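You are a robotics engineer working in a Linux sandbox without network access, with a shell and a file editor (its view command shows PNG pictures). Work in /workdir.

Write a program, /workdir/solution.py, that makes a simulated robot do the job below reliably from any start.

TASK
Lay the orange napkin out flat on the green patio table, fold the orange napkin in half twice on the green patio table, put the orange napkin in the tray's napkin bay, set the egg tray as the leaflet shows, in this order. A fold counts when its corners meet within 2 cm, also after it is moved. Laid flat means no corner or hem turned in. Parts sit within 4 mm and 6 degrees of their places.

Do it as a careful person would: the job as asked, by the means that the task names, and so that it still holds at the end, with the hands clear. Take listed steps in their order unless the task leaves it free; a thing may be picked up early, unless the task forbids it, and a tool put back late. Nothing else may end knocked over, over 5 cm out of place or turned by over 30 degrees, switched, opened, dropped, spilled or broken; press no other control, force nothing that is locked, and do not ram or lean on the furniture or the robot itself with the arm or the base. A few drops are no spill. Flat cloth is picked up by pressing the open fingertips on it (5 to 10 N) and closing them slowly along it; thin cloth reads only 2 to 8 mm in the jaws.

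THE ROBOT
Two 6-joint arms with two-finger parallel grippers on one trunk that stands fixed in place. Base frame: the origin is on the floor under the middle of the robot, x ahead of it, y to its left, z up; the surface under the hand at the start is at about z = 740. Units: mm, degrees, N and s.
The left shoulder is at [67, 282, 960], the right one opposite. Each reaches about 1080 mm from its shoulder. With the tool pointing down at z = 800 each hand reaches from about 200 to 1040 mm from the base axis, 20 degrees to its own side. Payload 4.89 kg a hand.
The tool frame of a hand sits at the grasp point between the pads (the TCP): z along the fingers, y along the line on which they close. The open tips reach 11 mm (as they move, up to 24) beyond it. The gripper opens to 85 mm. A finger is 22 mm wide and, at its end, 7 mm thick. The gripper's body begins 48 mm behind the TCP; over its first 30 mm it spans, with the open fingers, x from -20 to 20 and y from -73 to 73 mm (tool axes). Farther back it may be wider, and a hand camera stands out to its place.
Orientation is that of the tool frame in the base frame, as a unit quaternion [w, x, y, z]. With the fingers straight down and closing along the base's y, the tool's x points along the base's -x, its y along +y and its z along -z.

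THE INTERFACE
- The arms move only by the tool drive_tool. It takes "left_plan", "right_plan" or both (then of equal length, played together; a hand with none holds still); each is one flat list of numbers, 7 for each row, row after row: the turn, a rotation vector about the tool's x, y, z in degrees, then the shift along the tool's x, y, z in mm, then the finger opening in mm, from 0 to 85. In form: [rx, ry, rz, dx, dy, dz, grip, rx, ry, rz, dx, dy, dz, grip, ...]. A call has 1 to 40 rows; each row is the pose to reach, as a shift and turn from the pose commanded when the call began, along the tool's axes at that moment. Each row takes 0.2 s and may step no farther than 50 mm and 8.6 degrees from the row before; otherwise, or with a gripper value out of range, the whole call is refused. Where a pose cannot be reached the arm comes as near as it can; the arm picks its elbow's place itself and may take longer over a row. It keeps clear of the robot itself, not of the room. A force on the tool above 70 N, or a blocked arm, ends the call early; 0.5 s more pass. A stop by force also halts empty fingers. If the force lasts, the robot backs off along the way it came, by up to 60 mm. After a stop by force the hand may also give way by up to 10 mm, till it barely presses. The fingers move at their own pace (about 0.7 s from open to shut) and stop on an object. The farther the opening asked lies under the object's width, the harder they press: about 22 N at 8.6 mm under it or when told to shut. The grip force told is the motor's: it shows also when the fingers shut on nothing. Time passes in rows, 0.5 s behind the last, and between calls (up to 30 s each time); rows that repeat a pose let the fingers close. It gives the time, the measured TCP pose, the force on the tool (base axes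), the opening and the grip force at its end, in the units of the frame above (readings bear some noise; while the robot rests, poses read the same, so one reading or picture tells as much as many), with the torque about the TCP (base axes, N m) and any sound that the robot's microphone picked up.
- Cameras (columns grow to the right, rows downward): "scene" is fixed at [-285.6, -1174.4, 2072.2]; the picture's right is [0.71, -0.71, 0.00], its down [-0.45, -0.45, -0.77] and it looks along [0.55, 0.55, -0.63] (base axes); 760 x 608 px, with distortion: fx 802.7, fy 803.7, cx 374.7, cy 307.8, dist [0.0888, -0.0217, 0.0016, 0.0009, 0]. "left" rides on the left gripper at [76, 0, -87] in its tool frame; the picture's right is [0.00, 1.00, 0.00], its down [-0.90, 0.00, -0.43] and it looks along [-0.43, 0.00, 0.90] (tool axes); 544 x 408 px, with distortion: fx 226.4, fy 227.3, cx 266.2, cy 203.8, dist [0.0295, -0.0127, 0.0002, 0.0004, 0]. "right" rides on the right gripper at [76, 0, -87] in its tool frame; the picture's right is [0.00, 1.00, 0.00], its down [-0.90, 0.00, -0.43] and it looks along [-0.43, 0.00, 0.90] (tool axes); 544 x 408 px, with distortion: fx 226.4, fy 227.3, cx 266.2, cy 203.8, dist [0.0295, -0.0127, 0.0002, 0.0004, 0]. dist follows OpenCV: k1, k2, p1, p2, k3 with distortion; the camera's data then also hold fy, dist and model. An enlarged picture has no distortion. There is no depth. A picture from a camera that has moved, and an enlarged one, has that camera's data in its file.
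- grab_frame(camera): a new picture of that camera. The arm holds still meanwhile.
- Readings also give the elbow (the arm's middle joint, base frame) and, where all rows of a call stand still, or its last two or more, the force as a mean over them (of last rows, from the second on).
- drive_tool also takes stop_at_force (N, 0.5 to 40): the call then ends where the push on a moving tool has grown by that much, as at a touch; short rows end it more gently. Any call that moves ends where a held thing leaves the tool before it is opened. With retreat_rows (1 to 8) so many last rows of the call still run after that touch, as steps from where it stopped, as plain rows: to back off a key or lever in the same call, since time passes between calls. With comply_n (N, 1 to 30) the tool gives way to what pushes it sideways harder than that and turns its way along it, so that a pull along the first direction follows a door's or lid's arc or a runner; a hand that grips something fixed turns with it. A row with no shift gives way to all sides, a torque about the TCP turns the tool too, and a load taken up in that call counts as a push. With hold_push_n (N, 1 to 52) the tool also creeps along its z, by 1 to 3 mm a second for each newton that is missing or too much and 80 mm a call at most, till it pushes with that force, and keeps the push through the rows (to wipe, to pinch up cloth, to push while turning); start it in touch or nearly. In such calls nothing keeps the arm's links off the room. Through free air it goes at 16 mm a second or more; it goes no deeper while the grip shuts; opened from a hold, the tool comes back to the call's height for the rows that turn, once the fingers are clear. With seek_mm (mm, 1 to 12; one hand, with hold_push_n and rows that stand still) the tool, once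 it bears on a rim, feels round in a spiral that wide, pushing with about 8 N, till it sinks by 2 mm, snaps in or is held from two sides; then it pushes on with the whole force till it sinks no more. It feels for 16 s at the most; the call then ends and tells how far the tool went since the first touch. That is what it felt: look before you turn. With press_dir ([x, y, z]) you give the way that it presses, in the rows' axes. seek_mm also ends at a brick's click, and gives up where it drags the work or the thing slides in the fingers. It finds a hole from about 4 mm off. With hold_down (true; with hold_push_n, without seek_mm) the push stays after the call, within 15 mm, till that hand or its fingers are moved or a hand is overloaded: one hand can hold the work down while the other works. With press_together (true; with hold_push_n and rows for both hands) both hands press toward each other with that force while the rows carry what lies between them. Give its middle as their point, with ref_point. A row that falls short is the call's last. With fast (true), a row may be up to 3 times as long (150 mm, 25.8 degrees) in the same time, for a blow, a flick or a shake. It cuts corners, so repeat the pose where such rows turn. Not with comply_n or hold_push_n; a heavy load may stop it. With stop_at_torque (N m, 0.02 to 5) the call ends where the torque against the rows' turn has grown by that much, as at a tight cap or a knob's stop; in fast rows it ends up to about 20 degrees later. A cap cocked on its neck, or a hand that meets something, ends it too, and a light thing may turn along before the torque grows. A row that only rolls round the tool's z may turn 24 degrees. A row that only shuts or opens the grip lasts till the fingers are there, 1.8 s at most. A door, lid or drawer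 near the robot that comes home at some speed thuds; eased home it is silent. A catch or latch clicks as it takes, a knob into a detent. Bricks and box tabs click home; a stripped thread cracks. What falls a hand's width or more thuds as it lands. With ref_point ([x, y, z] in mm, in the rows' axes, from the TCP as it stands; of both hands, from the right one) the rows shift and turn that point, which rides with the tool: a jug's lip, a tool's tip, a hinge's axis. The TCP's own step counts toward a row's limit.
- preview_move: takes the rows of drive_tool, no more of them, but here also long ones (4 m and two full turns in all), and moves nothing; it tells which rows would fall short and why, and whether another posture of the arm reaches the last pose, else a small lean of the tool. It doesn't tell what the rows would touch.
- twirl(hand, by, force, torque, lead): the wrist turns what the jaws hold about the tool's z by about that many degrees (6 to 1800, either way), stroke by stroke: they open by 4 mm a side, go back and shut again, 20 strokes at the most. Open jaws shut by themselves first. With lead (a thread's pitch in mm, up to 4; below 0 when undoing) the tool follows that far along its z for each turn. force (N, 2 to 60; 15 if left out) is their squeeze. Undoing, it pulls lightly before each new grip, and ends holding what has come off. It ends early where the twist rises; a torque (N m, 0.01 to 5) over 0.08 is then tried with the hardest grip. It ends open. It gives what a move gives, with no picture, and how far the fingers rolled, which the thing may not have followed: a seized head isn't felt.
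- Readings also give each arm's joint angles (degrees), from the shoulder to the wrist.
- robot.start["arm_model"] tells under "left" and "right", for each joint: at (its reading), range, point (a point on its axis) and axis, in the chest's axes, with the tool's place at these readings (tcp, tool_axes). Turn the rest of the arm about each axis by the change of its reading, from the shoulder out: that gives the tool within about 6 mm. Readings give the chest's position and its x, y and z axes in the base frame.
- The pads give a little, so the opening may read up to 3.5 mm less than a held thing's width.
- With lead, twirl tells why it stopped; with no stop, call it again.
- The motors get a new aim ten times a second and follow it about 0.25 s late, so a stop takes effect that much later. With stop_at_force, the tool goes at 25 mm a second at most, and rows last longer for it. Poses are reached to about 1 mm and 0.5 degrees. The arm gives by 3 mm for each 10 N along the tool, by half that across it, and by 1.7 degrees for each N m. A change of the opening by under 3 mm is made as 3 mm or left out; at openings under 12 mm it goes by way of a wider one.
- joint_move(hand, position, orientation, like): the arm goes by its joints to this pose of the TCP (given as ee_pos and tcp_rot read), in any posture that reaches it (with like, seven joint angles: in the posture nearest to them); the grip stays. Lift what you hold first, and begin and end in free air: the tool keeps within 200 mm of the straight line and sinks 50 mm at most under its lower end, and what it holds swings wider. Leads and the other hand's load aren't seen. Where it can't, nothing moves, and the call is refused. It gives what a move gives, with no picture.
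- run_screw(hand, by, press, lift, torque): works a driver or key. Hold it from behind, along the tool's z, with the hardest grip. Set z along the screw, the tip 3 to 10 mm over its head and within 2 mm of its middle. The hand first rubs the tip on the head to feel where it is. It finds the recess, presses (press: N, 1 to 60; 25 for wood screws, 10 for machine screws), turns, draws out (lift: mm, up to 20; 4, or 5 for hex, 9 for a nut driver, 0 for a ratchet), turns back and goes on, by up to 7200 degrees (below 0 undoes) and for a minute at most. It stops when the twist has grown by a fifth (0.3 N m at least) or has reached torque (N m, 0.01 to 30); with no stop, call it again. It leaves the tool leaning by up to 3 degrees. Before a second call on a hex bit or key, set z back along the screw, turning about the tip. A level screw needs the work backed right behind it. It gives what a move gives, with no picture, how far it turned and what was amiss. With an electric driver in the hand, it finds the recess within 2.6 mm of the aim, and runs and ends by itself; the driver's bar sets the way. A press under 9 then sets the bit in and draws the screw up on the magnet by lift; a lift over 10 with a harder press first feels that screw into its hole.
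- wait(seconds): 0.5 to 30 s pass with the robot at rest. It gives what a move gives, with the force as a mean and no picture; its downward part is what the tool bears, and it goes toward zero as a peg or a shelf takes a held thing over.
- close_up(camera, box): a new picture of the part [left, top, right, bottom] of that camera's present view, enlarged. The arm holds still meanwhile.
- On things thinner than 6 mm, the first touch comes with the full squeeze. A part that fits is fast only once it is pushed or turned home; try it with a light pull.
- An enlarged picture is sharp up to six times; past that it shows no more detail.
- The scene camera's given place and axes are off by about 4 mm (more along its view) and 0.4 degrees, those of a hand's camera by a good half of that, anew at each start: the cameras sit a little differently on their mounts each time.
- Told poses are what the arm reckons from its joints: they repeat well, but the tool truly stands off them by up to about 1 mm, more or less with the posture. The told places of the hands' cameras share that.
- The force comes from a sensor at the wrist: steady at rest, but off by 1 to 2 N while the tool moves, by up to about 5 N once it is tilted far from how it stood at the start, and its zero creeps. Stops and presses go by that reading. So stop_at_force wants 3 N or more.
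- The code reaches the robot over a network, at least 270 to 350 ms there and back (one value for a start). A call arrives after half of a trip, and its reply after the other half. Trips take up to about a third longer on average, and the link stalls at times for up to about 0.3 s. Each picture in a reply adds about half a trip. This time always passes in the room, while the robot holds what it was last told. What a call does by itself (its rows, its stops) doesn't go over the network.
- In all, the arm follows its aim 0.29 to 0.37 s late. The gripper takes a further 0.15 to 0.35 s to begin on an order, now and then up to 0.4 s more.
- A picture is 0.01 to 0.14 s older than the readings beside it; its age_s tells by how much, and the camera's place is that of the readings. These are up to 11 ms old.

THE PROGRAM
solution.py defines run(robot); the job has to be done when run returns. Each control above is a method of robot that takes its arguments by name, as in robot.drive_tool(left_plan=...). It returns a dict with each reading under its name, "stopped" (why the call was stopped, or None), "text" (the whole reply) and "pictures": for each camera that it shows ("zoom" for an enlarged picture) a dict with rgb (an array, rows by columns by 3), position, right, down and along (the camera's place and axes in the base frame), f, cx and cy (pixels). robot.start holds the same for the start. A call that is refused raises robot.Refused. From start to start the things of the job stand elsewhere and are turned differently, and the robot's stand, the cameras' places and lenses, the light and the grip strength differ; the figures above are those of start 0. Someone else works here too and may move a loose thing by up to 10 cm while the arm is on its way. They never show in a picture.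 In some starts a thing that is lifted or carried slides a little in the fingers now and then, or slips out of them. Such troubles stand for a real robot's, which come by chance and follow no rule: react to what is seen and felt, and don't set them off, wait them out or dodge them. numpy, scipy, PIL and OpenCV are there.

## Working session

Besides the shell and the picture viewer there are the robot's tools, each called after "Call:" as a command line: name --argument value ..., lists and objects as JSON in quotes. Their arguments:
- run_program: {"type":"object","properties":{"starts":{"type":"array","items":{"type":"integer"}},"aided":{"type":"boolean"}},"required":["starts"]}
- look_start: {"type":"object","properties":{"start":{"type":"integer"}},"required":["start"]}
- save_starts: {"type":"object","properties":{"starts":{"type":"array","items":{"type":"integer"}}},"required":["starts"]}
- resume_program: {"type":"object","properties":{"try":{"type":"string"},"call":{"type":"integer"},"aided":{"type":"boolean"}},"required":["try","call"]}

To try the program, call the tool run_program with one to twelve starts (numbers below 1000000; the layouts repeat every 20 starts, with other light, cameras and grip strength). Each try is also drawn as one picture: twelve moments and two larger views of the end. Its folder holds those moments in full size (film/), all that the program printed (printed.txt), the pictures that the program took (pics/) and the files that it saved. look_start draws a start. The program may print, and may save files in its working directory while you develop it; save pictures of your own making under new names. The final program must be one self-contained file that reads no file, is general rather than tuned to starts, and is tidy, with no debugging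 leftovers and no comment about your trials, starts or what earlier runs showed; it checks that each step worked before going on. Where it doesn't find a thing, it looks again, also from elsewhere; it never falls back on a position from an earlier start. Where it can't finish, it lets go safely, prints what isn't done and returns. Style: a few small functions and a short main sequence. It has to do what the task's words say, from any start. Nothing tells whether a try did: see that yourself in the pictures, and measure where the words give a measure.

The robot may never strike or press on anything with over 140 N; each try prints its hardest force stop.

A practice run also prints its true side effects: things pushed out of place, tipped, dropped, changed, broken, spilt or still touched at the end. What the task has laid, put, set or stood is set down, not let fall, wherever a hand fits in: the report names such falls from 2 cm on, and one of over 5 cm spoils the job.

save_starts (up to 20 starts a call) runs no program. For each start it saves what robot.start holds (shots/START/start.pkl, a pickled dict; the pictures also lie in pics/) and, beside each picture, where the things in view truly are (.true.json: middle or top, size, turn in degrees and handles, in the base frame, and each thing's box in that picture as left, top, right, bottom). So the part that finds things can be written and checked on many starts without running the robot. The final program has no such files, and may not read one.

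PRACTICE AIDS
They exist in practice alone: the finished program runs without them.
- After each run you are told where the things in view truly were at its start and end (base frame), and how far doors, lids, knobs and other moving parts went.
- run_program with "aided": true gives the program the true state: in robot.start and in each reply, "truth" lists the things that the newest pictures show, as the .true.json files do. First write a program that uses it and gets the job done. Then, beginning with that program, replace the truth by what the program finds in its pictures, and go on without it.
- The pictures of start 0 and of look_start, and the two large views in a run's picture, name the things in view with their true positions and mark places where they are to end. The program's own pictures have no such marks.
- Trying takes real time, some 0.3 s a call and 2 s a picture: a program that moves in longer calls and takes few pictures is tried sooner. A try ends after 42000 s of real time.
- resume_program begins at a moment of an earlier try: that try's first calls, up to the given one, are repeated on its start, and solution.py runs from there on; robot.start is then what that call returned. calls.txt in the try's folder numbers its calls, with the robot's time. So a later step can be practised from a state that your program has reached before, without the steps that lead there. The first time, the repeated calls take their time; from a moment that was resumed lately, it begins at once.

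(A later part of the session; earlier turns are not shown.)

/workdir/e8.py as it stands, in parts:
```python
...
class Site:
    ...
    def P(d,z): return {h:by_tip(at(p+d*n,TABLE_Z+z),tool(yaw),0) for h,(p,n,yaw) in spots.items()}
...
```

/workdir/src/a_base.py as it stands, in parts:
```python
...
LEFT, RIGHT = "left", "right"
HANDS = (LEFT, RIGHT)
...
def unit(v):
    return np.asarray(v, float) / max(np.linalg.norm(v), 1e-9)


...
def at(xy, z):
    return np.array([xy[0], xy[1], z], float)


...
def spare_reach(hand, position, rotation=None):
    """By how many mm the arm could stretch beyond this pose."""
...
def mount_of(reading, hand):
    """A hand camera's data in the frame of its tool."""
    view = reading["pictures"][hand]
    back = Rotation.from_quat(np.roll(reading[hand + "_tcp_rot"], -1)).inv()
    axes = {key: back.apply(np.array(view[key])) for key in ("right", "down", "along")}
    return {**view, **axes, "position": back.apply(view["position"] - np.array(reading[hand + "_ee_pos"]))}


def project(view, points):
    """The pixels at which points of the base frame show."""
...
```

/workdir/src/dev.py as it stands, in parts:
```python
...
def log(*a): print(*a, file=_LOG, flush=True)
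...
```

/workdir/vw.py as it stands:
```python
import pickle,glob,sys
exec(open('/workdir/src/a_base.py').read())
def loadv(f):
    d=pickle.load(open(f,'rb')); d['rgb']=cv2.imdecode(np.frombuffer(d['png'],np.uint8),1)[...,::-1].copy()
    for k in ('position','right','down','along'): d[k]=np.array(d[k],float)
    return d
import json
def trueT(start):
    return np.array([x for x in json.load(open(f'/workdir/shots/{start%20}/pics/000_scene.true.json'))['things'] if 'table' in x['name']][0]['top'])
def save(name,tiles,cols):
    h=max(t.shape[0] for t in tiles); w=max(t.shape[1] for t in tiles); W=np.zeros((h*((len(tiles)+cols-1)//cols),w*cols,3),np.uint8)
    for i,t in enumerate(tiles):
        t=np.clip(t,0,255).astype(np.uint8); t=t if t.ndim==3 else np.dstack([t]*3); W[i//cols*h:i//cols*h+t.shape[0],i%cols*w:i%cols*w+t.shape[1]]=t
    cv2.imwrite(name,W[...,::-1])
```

```bash
cd /workdir; cat > t5.py <<'E'
exec(open('vw.py').read())
names=['egg cup','boiled egg','salt pot','pepper pot','honey pot','honey pot lid']
for s in range(20):
    T=trueT(s); P={}
    for c in ('scene','left','right'):
        for t in json.load(open(f'shots/{s}/pics/000_{c}.true.json'))['things']:
            if t['name'] in names: P[tuple(t['centre'][:2])]=t['name']
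    pts=np.array(list(P)); D=np.linalg.norm(pts[:,None]-pts[None],axis=2)+1e3*np.eye(len(pts))
    sr=[spare_reach(RIGHT,at(p,785)) for p in pts]; sl=[spare_reach(LEFT,at(p,785)) for p in pts]
    tray=[spare_reach(LEFT,at(T[:2]+[-142,338]+np.array(o),z)) for o,z in (((-134,40),785),((-72,-70),785),((-134+76,40),890),((61,0),780))]
    print(s,T[:2],len(P),'mindist',round(D.min()),'spareR',round(min(sr)),round(max(sr)),'left can',sum(x>20 for x in sl),'clear',sum(pts[:,1]-T[1]>-270),np.round(tray))
for r in ('007_start19','007_start13'):
  for f in sorted(glob.glob(f'runs/{r}/v*.pkl'))[:9]:
    d=loadv(f); L=np.log(d['rgb']+4.); a,b=L[...,0]-L[...,1],L[...,2]-L[...,1]; t=(a<-0.08)&(b<0.05)&(L[...,1]>3.8)
    print(f,d['cam'],np.round([np.median(x[t]) for x in (a,b,L[...,1])],2),round(t.mean(),2))
E
python t5.py
```

```text
0 [830.  20.] 8 mindist 79 spareR 66 455 left can 2 clear 3 [429. 351. 325. 229.]
1 [730. -80.] 8 mindist 83 spareR 156 535 left can 2 clear 3 [513. 412. 406. 311.]
2 [680. 120.] 8 mindist 67 spareR 194 558 left can 7 clear 4 [574. 518. 460. 383.]
3 [780.  20.] 8 mindist 77 spareR 158 434 left can 3 clear 4 [480. 400. 373. 280.]
4 [830.  70.] 8 mindist 80 spareR 103 423 left can 6 clear 4 [429. 360. 325. 232.]
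5 [780.  20.] 8 mindist 84 spareR 109 483 left can 3 clear 3 [480. 400. 373. 280.]
6 [880. -80.] 8 mindist 87 spareR 25 388 left can 1 clear 5 [365. 272. 266. 164.]
7 [780. 120.] 8 mindist 51 spareR 205 461 left can 6 clear 3 [474. 416. 368. 282.]
8 [780. 120.] 8 mindist 81 spareR 140 456 left can 6 clear 4 [474. 416. 368. 282.]
9 [830.  70.] 8 mindist 81 spareR 85 390 left can 4 clear 3 [429. 360. 325. 232.]
10 [830. 120.] 8 mindist 68 spareR -2 380 left can 5 clear 6 [423. 365. 320. 231.]
11 [680.  70.] 8 mindist 96 spareR 257 587 left can 4 clear 1 [582. 511. 466. 384.]
12 [830.  70.] 8 mindist 77 spareR 40 381 left can 3 clear 3 [429. 360. 325. 232.]
13 [730. -80.] 8 mindist 86 spareR 179 443 left can 1 clear 2 [513. 412. 406. 311.]
14 [830.  20.] 8 mindist 74 spareR 91 429 left can 4 clear 5 [429. 351. 325. 229.]
15 [780. -30.] 8 mindist 77 spareR 136 485 left can 3 clear 3 [475. 385. 369. 273.]
16 [730.  70.] 8 mindist 77 spareR 108 394 left can 5 clear 3 [531. 461. 420. 333.]
17 [780. 120.] 8 mindist 78 spareR 75 396 left can 6 clear 4 [474. 416. 368. 282.]
18 [680.  70.] 8 mindist 71 spareR 327 526 left can 6 clear 3 [582. 511. 466. 384.]
19 [730. -30.] 8 mindist 77 spareR 191 532 left can 5 clear 3 [525. 433. 415. 323.]
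runs/007_start19/v002.pkl left [-0.19 -0.14  5.11] 0.67
runs/007_start19/v010.pkl left [-0.19 -0.14  5.15] 0.6
runs/007_start19/v019.pkl left [-0.19 -0.14  5.1 ] 0.52
runs/007_start19/v028.pkl left [-0.19 -0.14  5.16] 0.41
runs/007_start19/v038.pkl left [-0.19 -0.14  5.1 ] 0.4
runs/007_start13/v002.pkl right [-0.18 -0.22  4.74] 0.68
runs/007_start13/v010.pkl left [-0.18 -0.23  4.61] 0.64
runs/007_start13/v014.pkl right [-0.18 -0.22  4.75] 0.67
runs/007_start13/v022.pkl right [-0.18 -0.22  4.75] 0.6
runs/007_start13/v031.pkl right [-0.18 -0.22  4.74] 0.57
runs/007_start13/v040.pkl right [-0.19 -0.22  4.67] 0.45
runs/007_start13/v050.pkl right [-0.19 -0.22  4.71] 0.43
```

```bash
cd /workdir
cat > t6.py <<'E'
exec(open('vw.py').read())
def hull_of(view, points):
    pixels = project(view, points)
    corners = pixels[cv2.convexHull(pixels.astype(np.float32), returnPoints=False)[:, 0]]
    sides = np.roll(corners, -1, 0) - corners
    lengths = np.linalg.norm(sides, axis=1)
    return corners, sides[:, ::-1] * [1, -1] / np.maximum(lengths, 1e-9)[:, None], lengths

def edges_near(view, points, span):
    corners, normals, lengths = hull_of(view, points)
    run = np.r_[0, lengths.cumsum()]
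    places = np.linspace(0, run[-1], 90, endpoint=False)
    spots = np.stack([np.interp(places, run, np.r_[c, c[0]]) for c in corners.T], -1)
    normals = normals[np.searchsorted(run, places, "right") - 1]
    offsets = np.arange(-span - 1, span + 1.01, 0.2)
    lines = spots[:, None] + offsets[:, None] * normals[:, None]
    colours = cv2.remap(cv2.GaussianBlur(view["rgb"].astype(np.float32), (0, 0), 0.8), lines.astype(np.float32), None, cv2.INTER_CUBIC, borderMode=cv2.BORDER_REPLICATE)
    steps = np.linalg.norm(colours[:, 10:] - colours[:, :-10], axis=2)
    best = steps.argmax(1)
    clear = (steps.max(1) > 8) & (best > 0) & (best < steps.shape[1] - 1)
    return lines[np.arange(len(lines)), best + 5][clear]

def fit(view, model, start, spans):
    values = np.array(start, float)
    for span in spans:
        edges = [edges_near(view, body, span) for body in model(values)]
        def misses(v):
            hulls = [hull_of(view, body) for body in model(v)]
            gaps = [((e[:, None] - corners) * normals).sum(-1).max(1) for e, (corners, normals, _) in zip(edges, hulls)]
            return np.concatenate([*gaps, 0.02 * (v - start)])
        result = least_squares(misses, values, loss="cauchy", f_scale=0.12 * span + 0.2, max_nfev=15)
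        values = result.x
    return values, np.sum(np.abs(result.fun[:-len(values)]) < 0.8) / (90 * len(edges)), edges
def pads(w,xa=11,xb=-11,t=7,tip=11.3,back=-26,yi=0,ch=1.0):
    return [np.array([(x,s*(w/2+y),z) for x in (xa,xb) for y in (yi,t) for z in (tip,back)]) for s in (-1,1)]
if __name__=='__main__':
    tiles=[];R=[]
    for s in range(20):
        st=pickle.load(open(f'shots/{s}/start.pkl','rb'))
        for h in HANDS:
            m=mount_of(st,h); m['position']=np.array([76,0,-87.])
            v,q,e=fit(m,lambda v:[p+v[:3] for p in pads(85,xb=-11+v[3],t=7+v[4],back=-26+v[5])],np.zeros(6),(9,5,3,2))
            R.append(v); print(s,h,np.round(v,1),round(q,2))
            if s<2:
                big=cv2.resize(m['rgb'],None,fx=4,fy=4,interpolation=cv2.INTER_CUBIC)
                for p in pads(85,xb=-11+v[3],t=7+v[4],back=-26+v[5]): cv2.polylines(big,[np.int32((hull_of(m,p+v[:3])[0]+.5)*4)],True,(255,0,0),1)
                for u in np.vstack(e): cv2.circle(big,tuple(int(x) for x in (u+.5)*4),2,(255,255,0),-1)
                tiles.append(np.hstack([big[4*220:4*350,4*115:4*205],big[4*220:4*350,4*330:4*420]]))
    print(np.median(R,0),np.std(R,0)); save('v/a.png',tiles,2)
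E
time python t6.py | tail -14
```

```text
13 right [ 5.4 -0.9  0.6 -5.5 -1.4  0. ] 0.61
14 left [ 5.9 -0.3 -2.  -4.9 -1.   0.2] 0.67
14 right [ 6.8  1.7 -5.3 -3.7 -3.5  2.8] 0.72
15 left [ 3.9 -2.1  1.2 -5.  -1.2  0.3] 0.6
15 right [ 4.1  0.2 -0.2 -5.6 -1.3  0.2] 0.62
16 left [-2.7 -1.2  1.9  2.5  5.1  0.3] 0.71
16 right [-0.2  0.2  6.1  0.8  3.7  0.1] 0.63
17 left [-1.   3.1 -4.3  2.2  1.   3.3] 0.81
17 right [ 2.1  1.8  3.1 -6.5 -1.9 -4.7] 0.51
18 left [ 5.1 -0.6  0.4 -5.5 -1.4  0.2] 0.58
18 right [ 1.7 -2.  -1.  -0.6 -1.   0.6] 0.79
19 left [-0.3 -0.4 -0.9 -0.8 -1.2  0.2] 0.79
19 right [ 4.3  0.9 -2.6 -0.9 -1.3 -0.1] 0.74
[ 2.42547809 -0.33681194 -0.63321528 -0.86240123 -1.12161501  0.24151884] [3.24303828 1.22130483 2.68723243 3.00860577 2.21233746 1.41422783]
real	0m2.165s
user	0m2.179s
sys	0m0.105s
```

View /workdir/v/a.png

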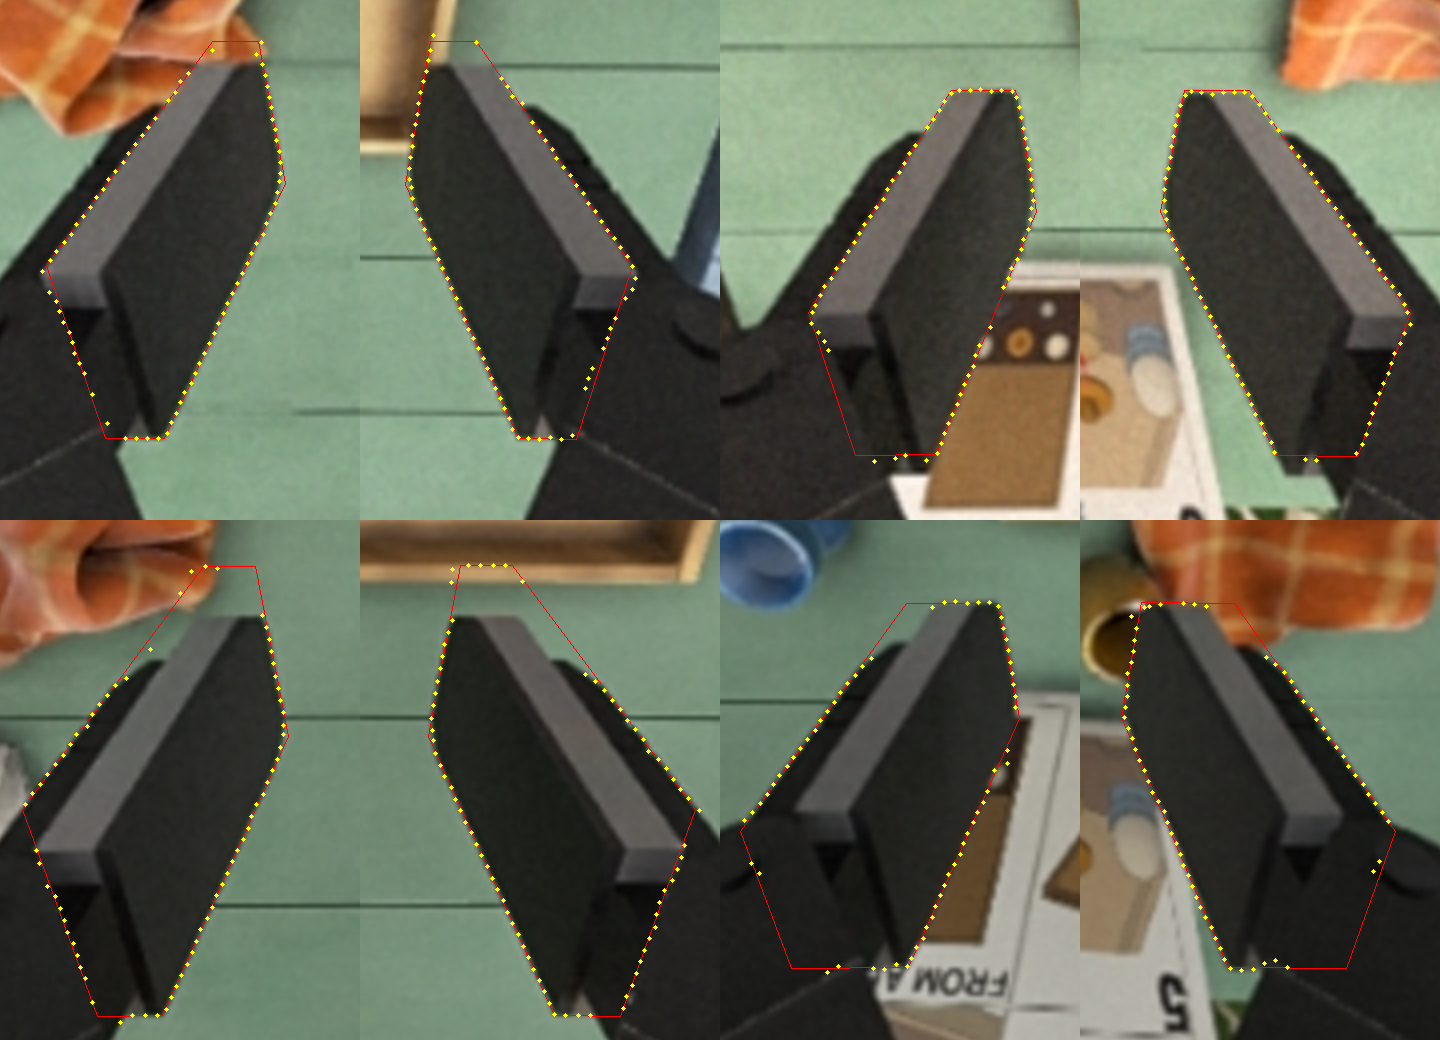

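```bash
cd /workdir; cat > t7.py <<'E'
__name__='x'
exec(open('t6.py').read())
R=[];R2=[]
for s in range(20):
    st=pickle.load(open(f'shots/{s}/start.pkl','rb'))
    for h in HANDS:
        m=mount_of(st,h); m['position']=np.array([76,0,-87.]); m.update(along=unit([-.43,0,.903]),down=unit([-.903,0,-.43]),right=np.array([0,1.,0]))
        v,q,e=max((fit(m,lambda v:[p+v for p in pads(85,t=6,tip=10,back=-27)],[x,y,0],(4,3,2)) for x in (-3,0,3) for y in (-2,2)),key=lambda r:r[1])
        v2,q2,e=fit(m,lambda v:[p+v[:3] for p in pads(85,xa=11+v[3],xb=-11-v[3],t=6+v[4],tip=10,back=-27+v[5])],[*v,0,0,0],(2,2))
        R.append(v);R2.append(v2); print(s,h,np.round(v,1),round(q,2),np.round(v2,1),round(q2,2))
print(np.mean(R,0),np.std(R,0)); print(np.mean(R2,0),np.std(R2,0))
E
time python t7.py
```

```text
0 left [ 3.2 -1.6  1. ] 0.77 [ 3.3 -1.6  1.2  0.4 -0.2 -0.2] 0.78
0 right [ 0.5  2.9 -1.1] 0.78 [ 0.1  2.9 -0.8  0.1  0.3 -0.1] 0.77
1 left [-2.4  2.2  1.4] 0.44 [-2.5  2.3  1.   0.2  0.   0.3] 0.44
1 right [-1.  -0.9  2.9] 0.72 [-0.9 -0.9  3.3  0.6 -0.4 -0.2] 0.73
2 left [ 0.9  0.8 -1.4] 0.73 [ 1.   0.8 -1.3  0.4 -0.3 -0.4] 0.73
2 right [ 3.  -1.3  0.6] 0.69 [ 3.1 -1.4  0.4  0.4 -0.3 -0.1] 0.72
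3 left [-2.8 -2.   1.9] 0.44 [-3.3 -2.5  4.7  0.6  0.6 -2.1] 0.54
3 right [ 0.3 -1.1  0.7] 0.48 [-1.4 -1.2  5.  -1.2  2.3 -2.6] 0.61
4 left [3.1 0.6 3.2] 0.71 [2.9 0.5 3.4 0.2 0.1 0. ] 0.71
4 right [ 0.9 -1.1 -2.7] 0.78 [ 0.7 -1.1 -2.5  0.2  0.2 -0. ] 0.82
5 left [ 4.2  0.1 -2.2] 0.84 [ 4.   0.2 -2.1  0.2  0.1  0. ] 0.84
5 right [ 1.  -0.1  1.4] 0.67 [ 1.  -0.2  1.4  0.5 -0.3 -0.2] 0.73
6 left [-0.6 -1.7  1.9] 0.51 [-1.6 -1.7  2.9  0.3  0.5 -0.5] 0.53
6 right [-2.2 -1.7  2.4] 0.49 [-2.5 -1.7  2.5  0.3  0.  -0.9] 0.49
7 left [ 2.6 -1.6 -1.8] 0.72 [ 2.5 -1.5 -2.3  0.3 -0.   0.3] 0.74
7 right [ 3.2 -0.3  2.5] 0.67 [ 3.1 -0.3  2.4  0.3 -0.1  0.3] 0.68
8 left [ 1.6  0.4 -1. ] 0.58 [ 1.4  0.4 -1.1  0.2  0.1  0.3] 0.57
8 right [ 0.9 -1.3  0.9] 0.75 [ 1.1 -1.3  0.8  0.5 -0.3 -0. ] 0.78
9 left [ 3.  -1.8 -3.7] 0.81 [ 2.8 -1.8 -3.6  0.   0.3  0.2] 0.79
9 right [-1.2  1.9  1.6] 0.43 [-1.9  2.5  4.6  0.6  0.9 -2.4] 0.6
10 left [ 1.3  0.8 -1.3] 0.79 [ 1.1  0.8 -1.1  0.2  0.1 -0.1] 0.78
10 right [ 2.1 -0.6  2.3] 0.68 [ 1.7 -0.6  2.4 -0.2  0.6  0.5] 0.71
11 left [-4.2  2.5  1.1] 0.44 [-0.9  2.3  1.5  5.2 -6.  -8. ] 0.54
11 right [-0.  -0.3  0. ] 0.69 [ 0.  -0.3 -0.   0.4 -0.2 -0.1] 0.76
12 left [ 1.8 -1.7  1.6] 0.72 [ 1.8 -1.6  1.7  0.4 -0.1 -0.2] 0.74
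12 right [ 0.7 -1.6  0.3] 0.79 [ 0.8 -1.5  0.3  0.5 -0.3 -0.1] 0.79
13 left [1.7 0.8 0.4] 0.8 [ 1.8  0.8  0.7  0.4 -0.1 -0.3] 0.8
13 right [ 0.3 -1.2  1.5] 0.72 [ 0.5 -1.1  2.   0.6 -0.4 -0.3] 0.78
14 left [ 1.4 -0.3 -0.8] 0.76 [ 1.3 -0.4 -0.9  0.3 -0.   0.1] 0.77
14 right [3.5 1.7 1.5] 0.54 [ 3.3  1.7  3.   0.3 -0.  -1.5] 0.61
15 left [-0.6 -2.1  2.7] 0.76 [-0.5 -2.1  2.7  0.5 -0.2  0.1] 0.74
15 right [ 1.7  1.8 -0.7] 0.46 [ 2.4  1.9 -2.5  0.  -0.6  1.3] 0.51
16 left [ 0.4 -1.2  3.3] 0.78 [ 0.3 -1.2  3.3  0.3  0.   0.1] 0.76
16 right [ 3.7 -1.6  1.9] 0.42 [ 3.5 -1.6  3.3 -0.8  0.8 -0.3] 0.49
17 left [ 1.5  3.1 -2.4] 0.77 [ 1.6  3.1 -2.7  0.4 -0.3 -0.1] 0.74
17 right [ 3.1 -1.5 -3.3] 0.76 [ 2.8 -1.5 -3.   0.1  0.3 -0.1] 0.78
18 left [-0.1 -0.9  1.5] 0.75 [-0.  -0.9  1.6  0.5 -0.2 -0.1] 0.75
18 right [ 1.2 -2.2  0.3] 0.79 [ 1.3 -2.2  0.3  0.4 -0.1  0.1] 0.78
19 left [-0.7 -0.4  0.3] 0.78 [-0.7 -0.4  0.4  0.4 -0.2 -0.1] 0.8
19 right [ 3.7  1.  -1.6] 0.71 [ 3.7  0.9 -1.3  0.4 -0.2 -0.3] 0.77
[ 1.01372607 -0.28273966  0.42558451] [1.9235658  1.47544261 1.83293536]
[ 0.97062198 -0.28755959  0.79216969  0.3812433  -0.09510563 -0.43830337] [1.85432801 1.51626523 2.27351487 0.84068187 1.06105736 1.41874794]
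real	0m7.179s
user	0m6.710s
sys	0m0.620s
```

```bash
cd /workdir; cat > t7.py <<'E'
__name__='x'
exec(open('t6.py').read())
R=[];R2=[];tiles=[]
P=pads(85,xa=11.35,xb=-11.35,t=5.9,tip=10,back=-27.2)
for s in range(20):
    st=pickle.load(open(f'shots/{s}/start.pkl','rb'))
    for h in HANDS:
        m=mount_of(st,h); m['position']=np.array([76,0,-87.]); m.update(along=unit([-.43,0,.903]),down=unit([-.903,0,-.43]),right=np.array([0,1.,0]))
        v,q,e=max((fit(m,lambda v:[p+v for p in P],[x,y,z],(4,3,2)) for x in (-6,-3,0,3,6) for y in (-2,2) for z in (-3,3)),key=lambda r:r[1])
        mod=lambda v:[Rotation.from_rotvec(v[3:]/10,degrees=True).apply(p)+v[:3] for p in P]
        v2,q2,e=fit(m,mod,[*v,0,0,0],(2,2))
        R.append(v);R2.append(v2); print(s,h,np.round(v,1),round(q,2),np.round(v2,1),round(q2,2))
        if (s,h) in ((1,LEFT),(3,LEFT),(6,LEFT),(15,RIGHT)):
                big=cv2.resize(m['rgb'],None,fx=4,fy=4,interpolation=cv2.INTER_CUBIC)
                for p in P: cv2.polylines(big,[np.int32((hull_of(m,p+v)[0]+.5)*4)],True,(255,0,0),1)
                tiles.append(np.hstack([big[4*220:4*350,4*115:4*205],big[4*220:4*350,4*330:4*420]]))
print(np.mean(R,0),np.std(R,0)); print(np.mean(R2,0),np.std(R2,0)); save('v/a.png',tiles,2)
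E
time python t7.py
```

```text
0 left [ 3.2 -1.6  1.2] 0.77 [ 3.3 -1.6  1.2  0.5  2.5  0.7] 0.77
0 right [ 0.4  2.9 -0.8] 0.76 [ 0.4  3.1 -0.8  1.4  1.4  4.7] 0.76
1 left [ 1.9  0.2 -3.9] 0.84 [ 1.9  0.2 -3.9  2.7 -1.2  2.3] 0.84
1 right [-1.1 -0.9  3.5] 0.72 [-1.1 -0.9  3.4 -1.7 -3.1 -1.7] 0.72
2 left [ 0.9  0.8 -1.3] 0.73 [ 0.8  0.9 -1.3  2.3  0.   2. ] 0.72
2 right [ 3.  -1.3  0.7] 0.7 [ 3.  -1.4  0.7 -2.9 -0.2 -3.3] 0.69
3 left [-2.7  2.3  2.2] 0.47 [-2.5  2.5  2.1  5.2  4.6  8.1] 0.47
3 right [ 0.1 -1.2  5.2] 0.66 [ 0.2 -1.1  5.2  2.   1.6  2.8] 0.64
4 left [3.  0.5 3.6] 0.71 [ 3.   0.5  3.6 -1.3 -0.1 -0.2] 0.72
4 right [ 0.9 -1.1 -2.6] 0.84 [ 1.  -1.1 -2.5  1.3  1.5 -0.4] 0.84
5 left [ 4.2  0.2 -2.1] 0.84 [ 4.2  0.1 -2.1  0.6  1.8 -0.7] 0.83
5 right [ 0.9 -0.2  1.5] 0.71 [ 0.9 -0.1  1.4 -1.3  0.2  1.5] 0.74
6 left [ 5.9 -1.6 -4. ] 0.81 [ 5.9 -1.6 -4.   1.6  3.   1. ] 0.81
6 right [-2.3 -1.7  7.7] 0.68 [-2.3 -1.8  7.6  2.2  0.7 -0.5] 0.68
7 left [ 2.6 -1.5 -1.7] 0.75 [ 2.6 -1.7 -1.5  3.9  1.6 -2.1] 0.82
7 right [ 3.1 -0.3  2.8] 0.64 [ 3.  -0.   3.   1.  -2.7  5.2] 0.66
8 left [1.6 0.4 3.3] 0.75 [1.7 0.4 3.2 0.  2.8 0.2] 0.73
8 right [ 0.9 -1.2  1. ] 0.76 [ 0.9 -1.3  1.   0.8  0.  -0.5] 0.76
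9 left [ 3.  -1.8 -3.6] 0.79 [ 2.9 -1.8 -3.6 -4.2 -2.8 -1.9] 0.84
9 right [-1.1 -2.4  3.8] 0.47 [-1.  -2.5  3.8  0.8  3.7 -2.5] 0.44
10 left [ 1.3  0.8 -1.1] 0.8 [ 1.4  1.  -1.1  2.7  4.3  4. ] 0.78
10 right [ 2.1 -0.6  3.3] 0.67 [ 2.1 -0.8  3.   1.9  0.7 -2.9] 0.69
11 left [-0.8 -0.1 -3.3] 0.54 [-0.8  0.  -3.6 -0.6 -0.1  2.3] 0.79
11 right [-0.1 -0.3  0.1] 0.75 [-0.  -0.2  0.1 -0.  -0.1  1.9] 0.77
12 left [ 1.8 -1.6  1.6] 0.77 [ 1.9 -1.7  1.7  0.1  5.1 -0.9] 0.75
12 right [ 0.7 -1.5  0.4] 0.79 [ 0.7 -1.5  0.5  2.   1.9  0.4] 0.78
13 left [1.7 0.8 0.6] 0.8 [1.8 0.9 0.6 1.5 2.1 2.3] 0.81
13 right [ 0.3 -1.2  2. ] 0.75 [ 0.3 -1.1  2.   0.9 -1.7  2.5] 0.73
14 left [ 1.3 -0.4 -0.7] 0.77 [ 1.5 -0.3 -0.7 -1.6  6.9  0.4] 0.76
14 right [ 3.4  1.6 -4.3] 0.81 [ 3.4  1.7 -4.3  0.2  1.6  0.4] 0.81
15 left [-0.5 -2.1  2.9] 0.74 [-0.5 -2.1  3.   1.5  1.4  0.4] 0.73
15 right [-0.9  0.2  1.6] 0.69 [-0.8  0.3  1.4  0.9  1.7  3.8] 0.79
16 left [ 0.3 -1.2  3.5] 0.76 [ 0.4 -1.3  3.5 -0.6  0.2 -2. ] 0.73
16 right [-6.1  0.1  7.9] 0.44 [-6.2 -0.   7.9 -2.2 -3.4 -3.7] 0.45
17 left [ 1.4  3.1 -2.3] 0.76 [ 1.4  3.1 -2.4  3.  -1.7  0.5] 0.78
17 right [ 3.  -1.5 -3.3] 0.77 [ 3.2 -1.5 -3.2 -0.8  6.3  1.8] 0.77
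18 left [-0.1 -0.8  1.7] 0.75 [-0.2 -0.9  1.7 -1.5 -1.6 -2.3] 0.75
18 right [ 1.3 -2.2  0.6] 0.79 [ 1.3 -2.2  0.5 -0.8  1.8 -0.6] 0.79
19 left [-5.1  1.7  3.5] 0.5 [-4.9  1.8  3.5  1.4  4.3  3.7] 0.48
19 right [ 3.6  0.9 -1.3] 0.78 [ 3.7  1.  -1.4 -0.6  2.9  2. ] 0.79
[ 0.92575268 -0.34168239  0.75024629] [2.30825809 1.36590477 3.01021813]
[ 0.96405369 -0.31839568  0.73190994  0.55195026  1.20808932  0.71673233] [2.30484563 1.41311866 3.00213182 1.85181825 2.42789196 2.50262291]
real	0m19.629s
user	0m19.256s
sys	0m0.532s
```

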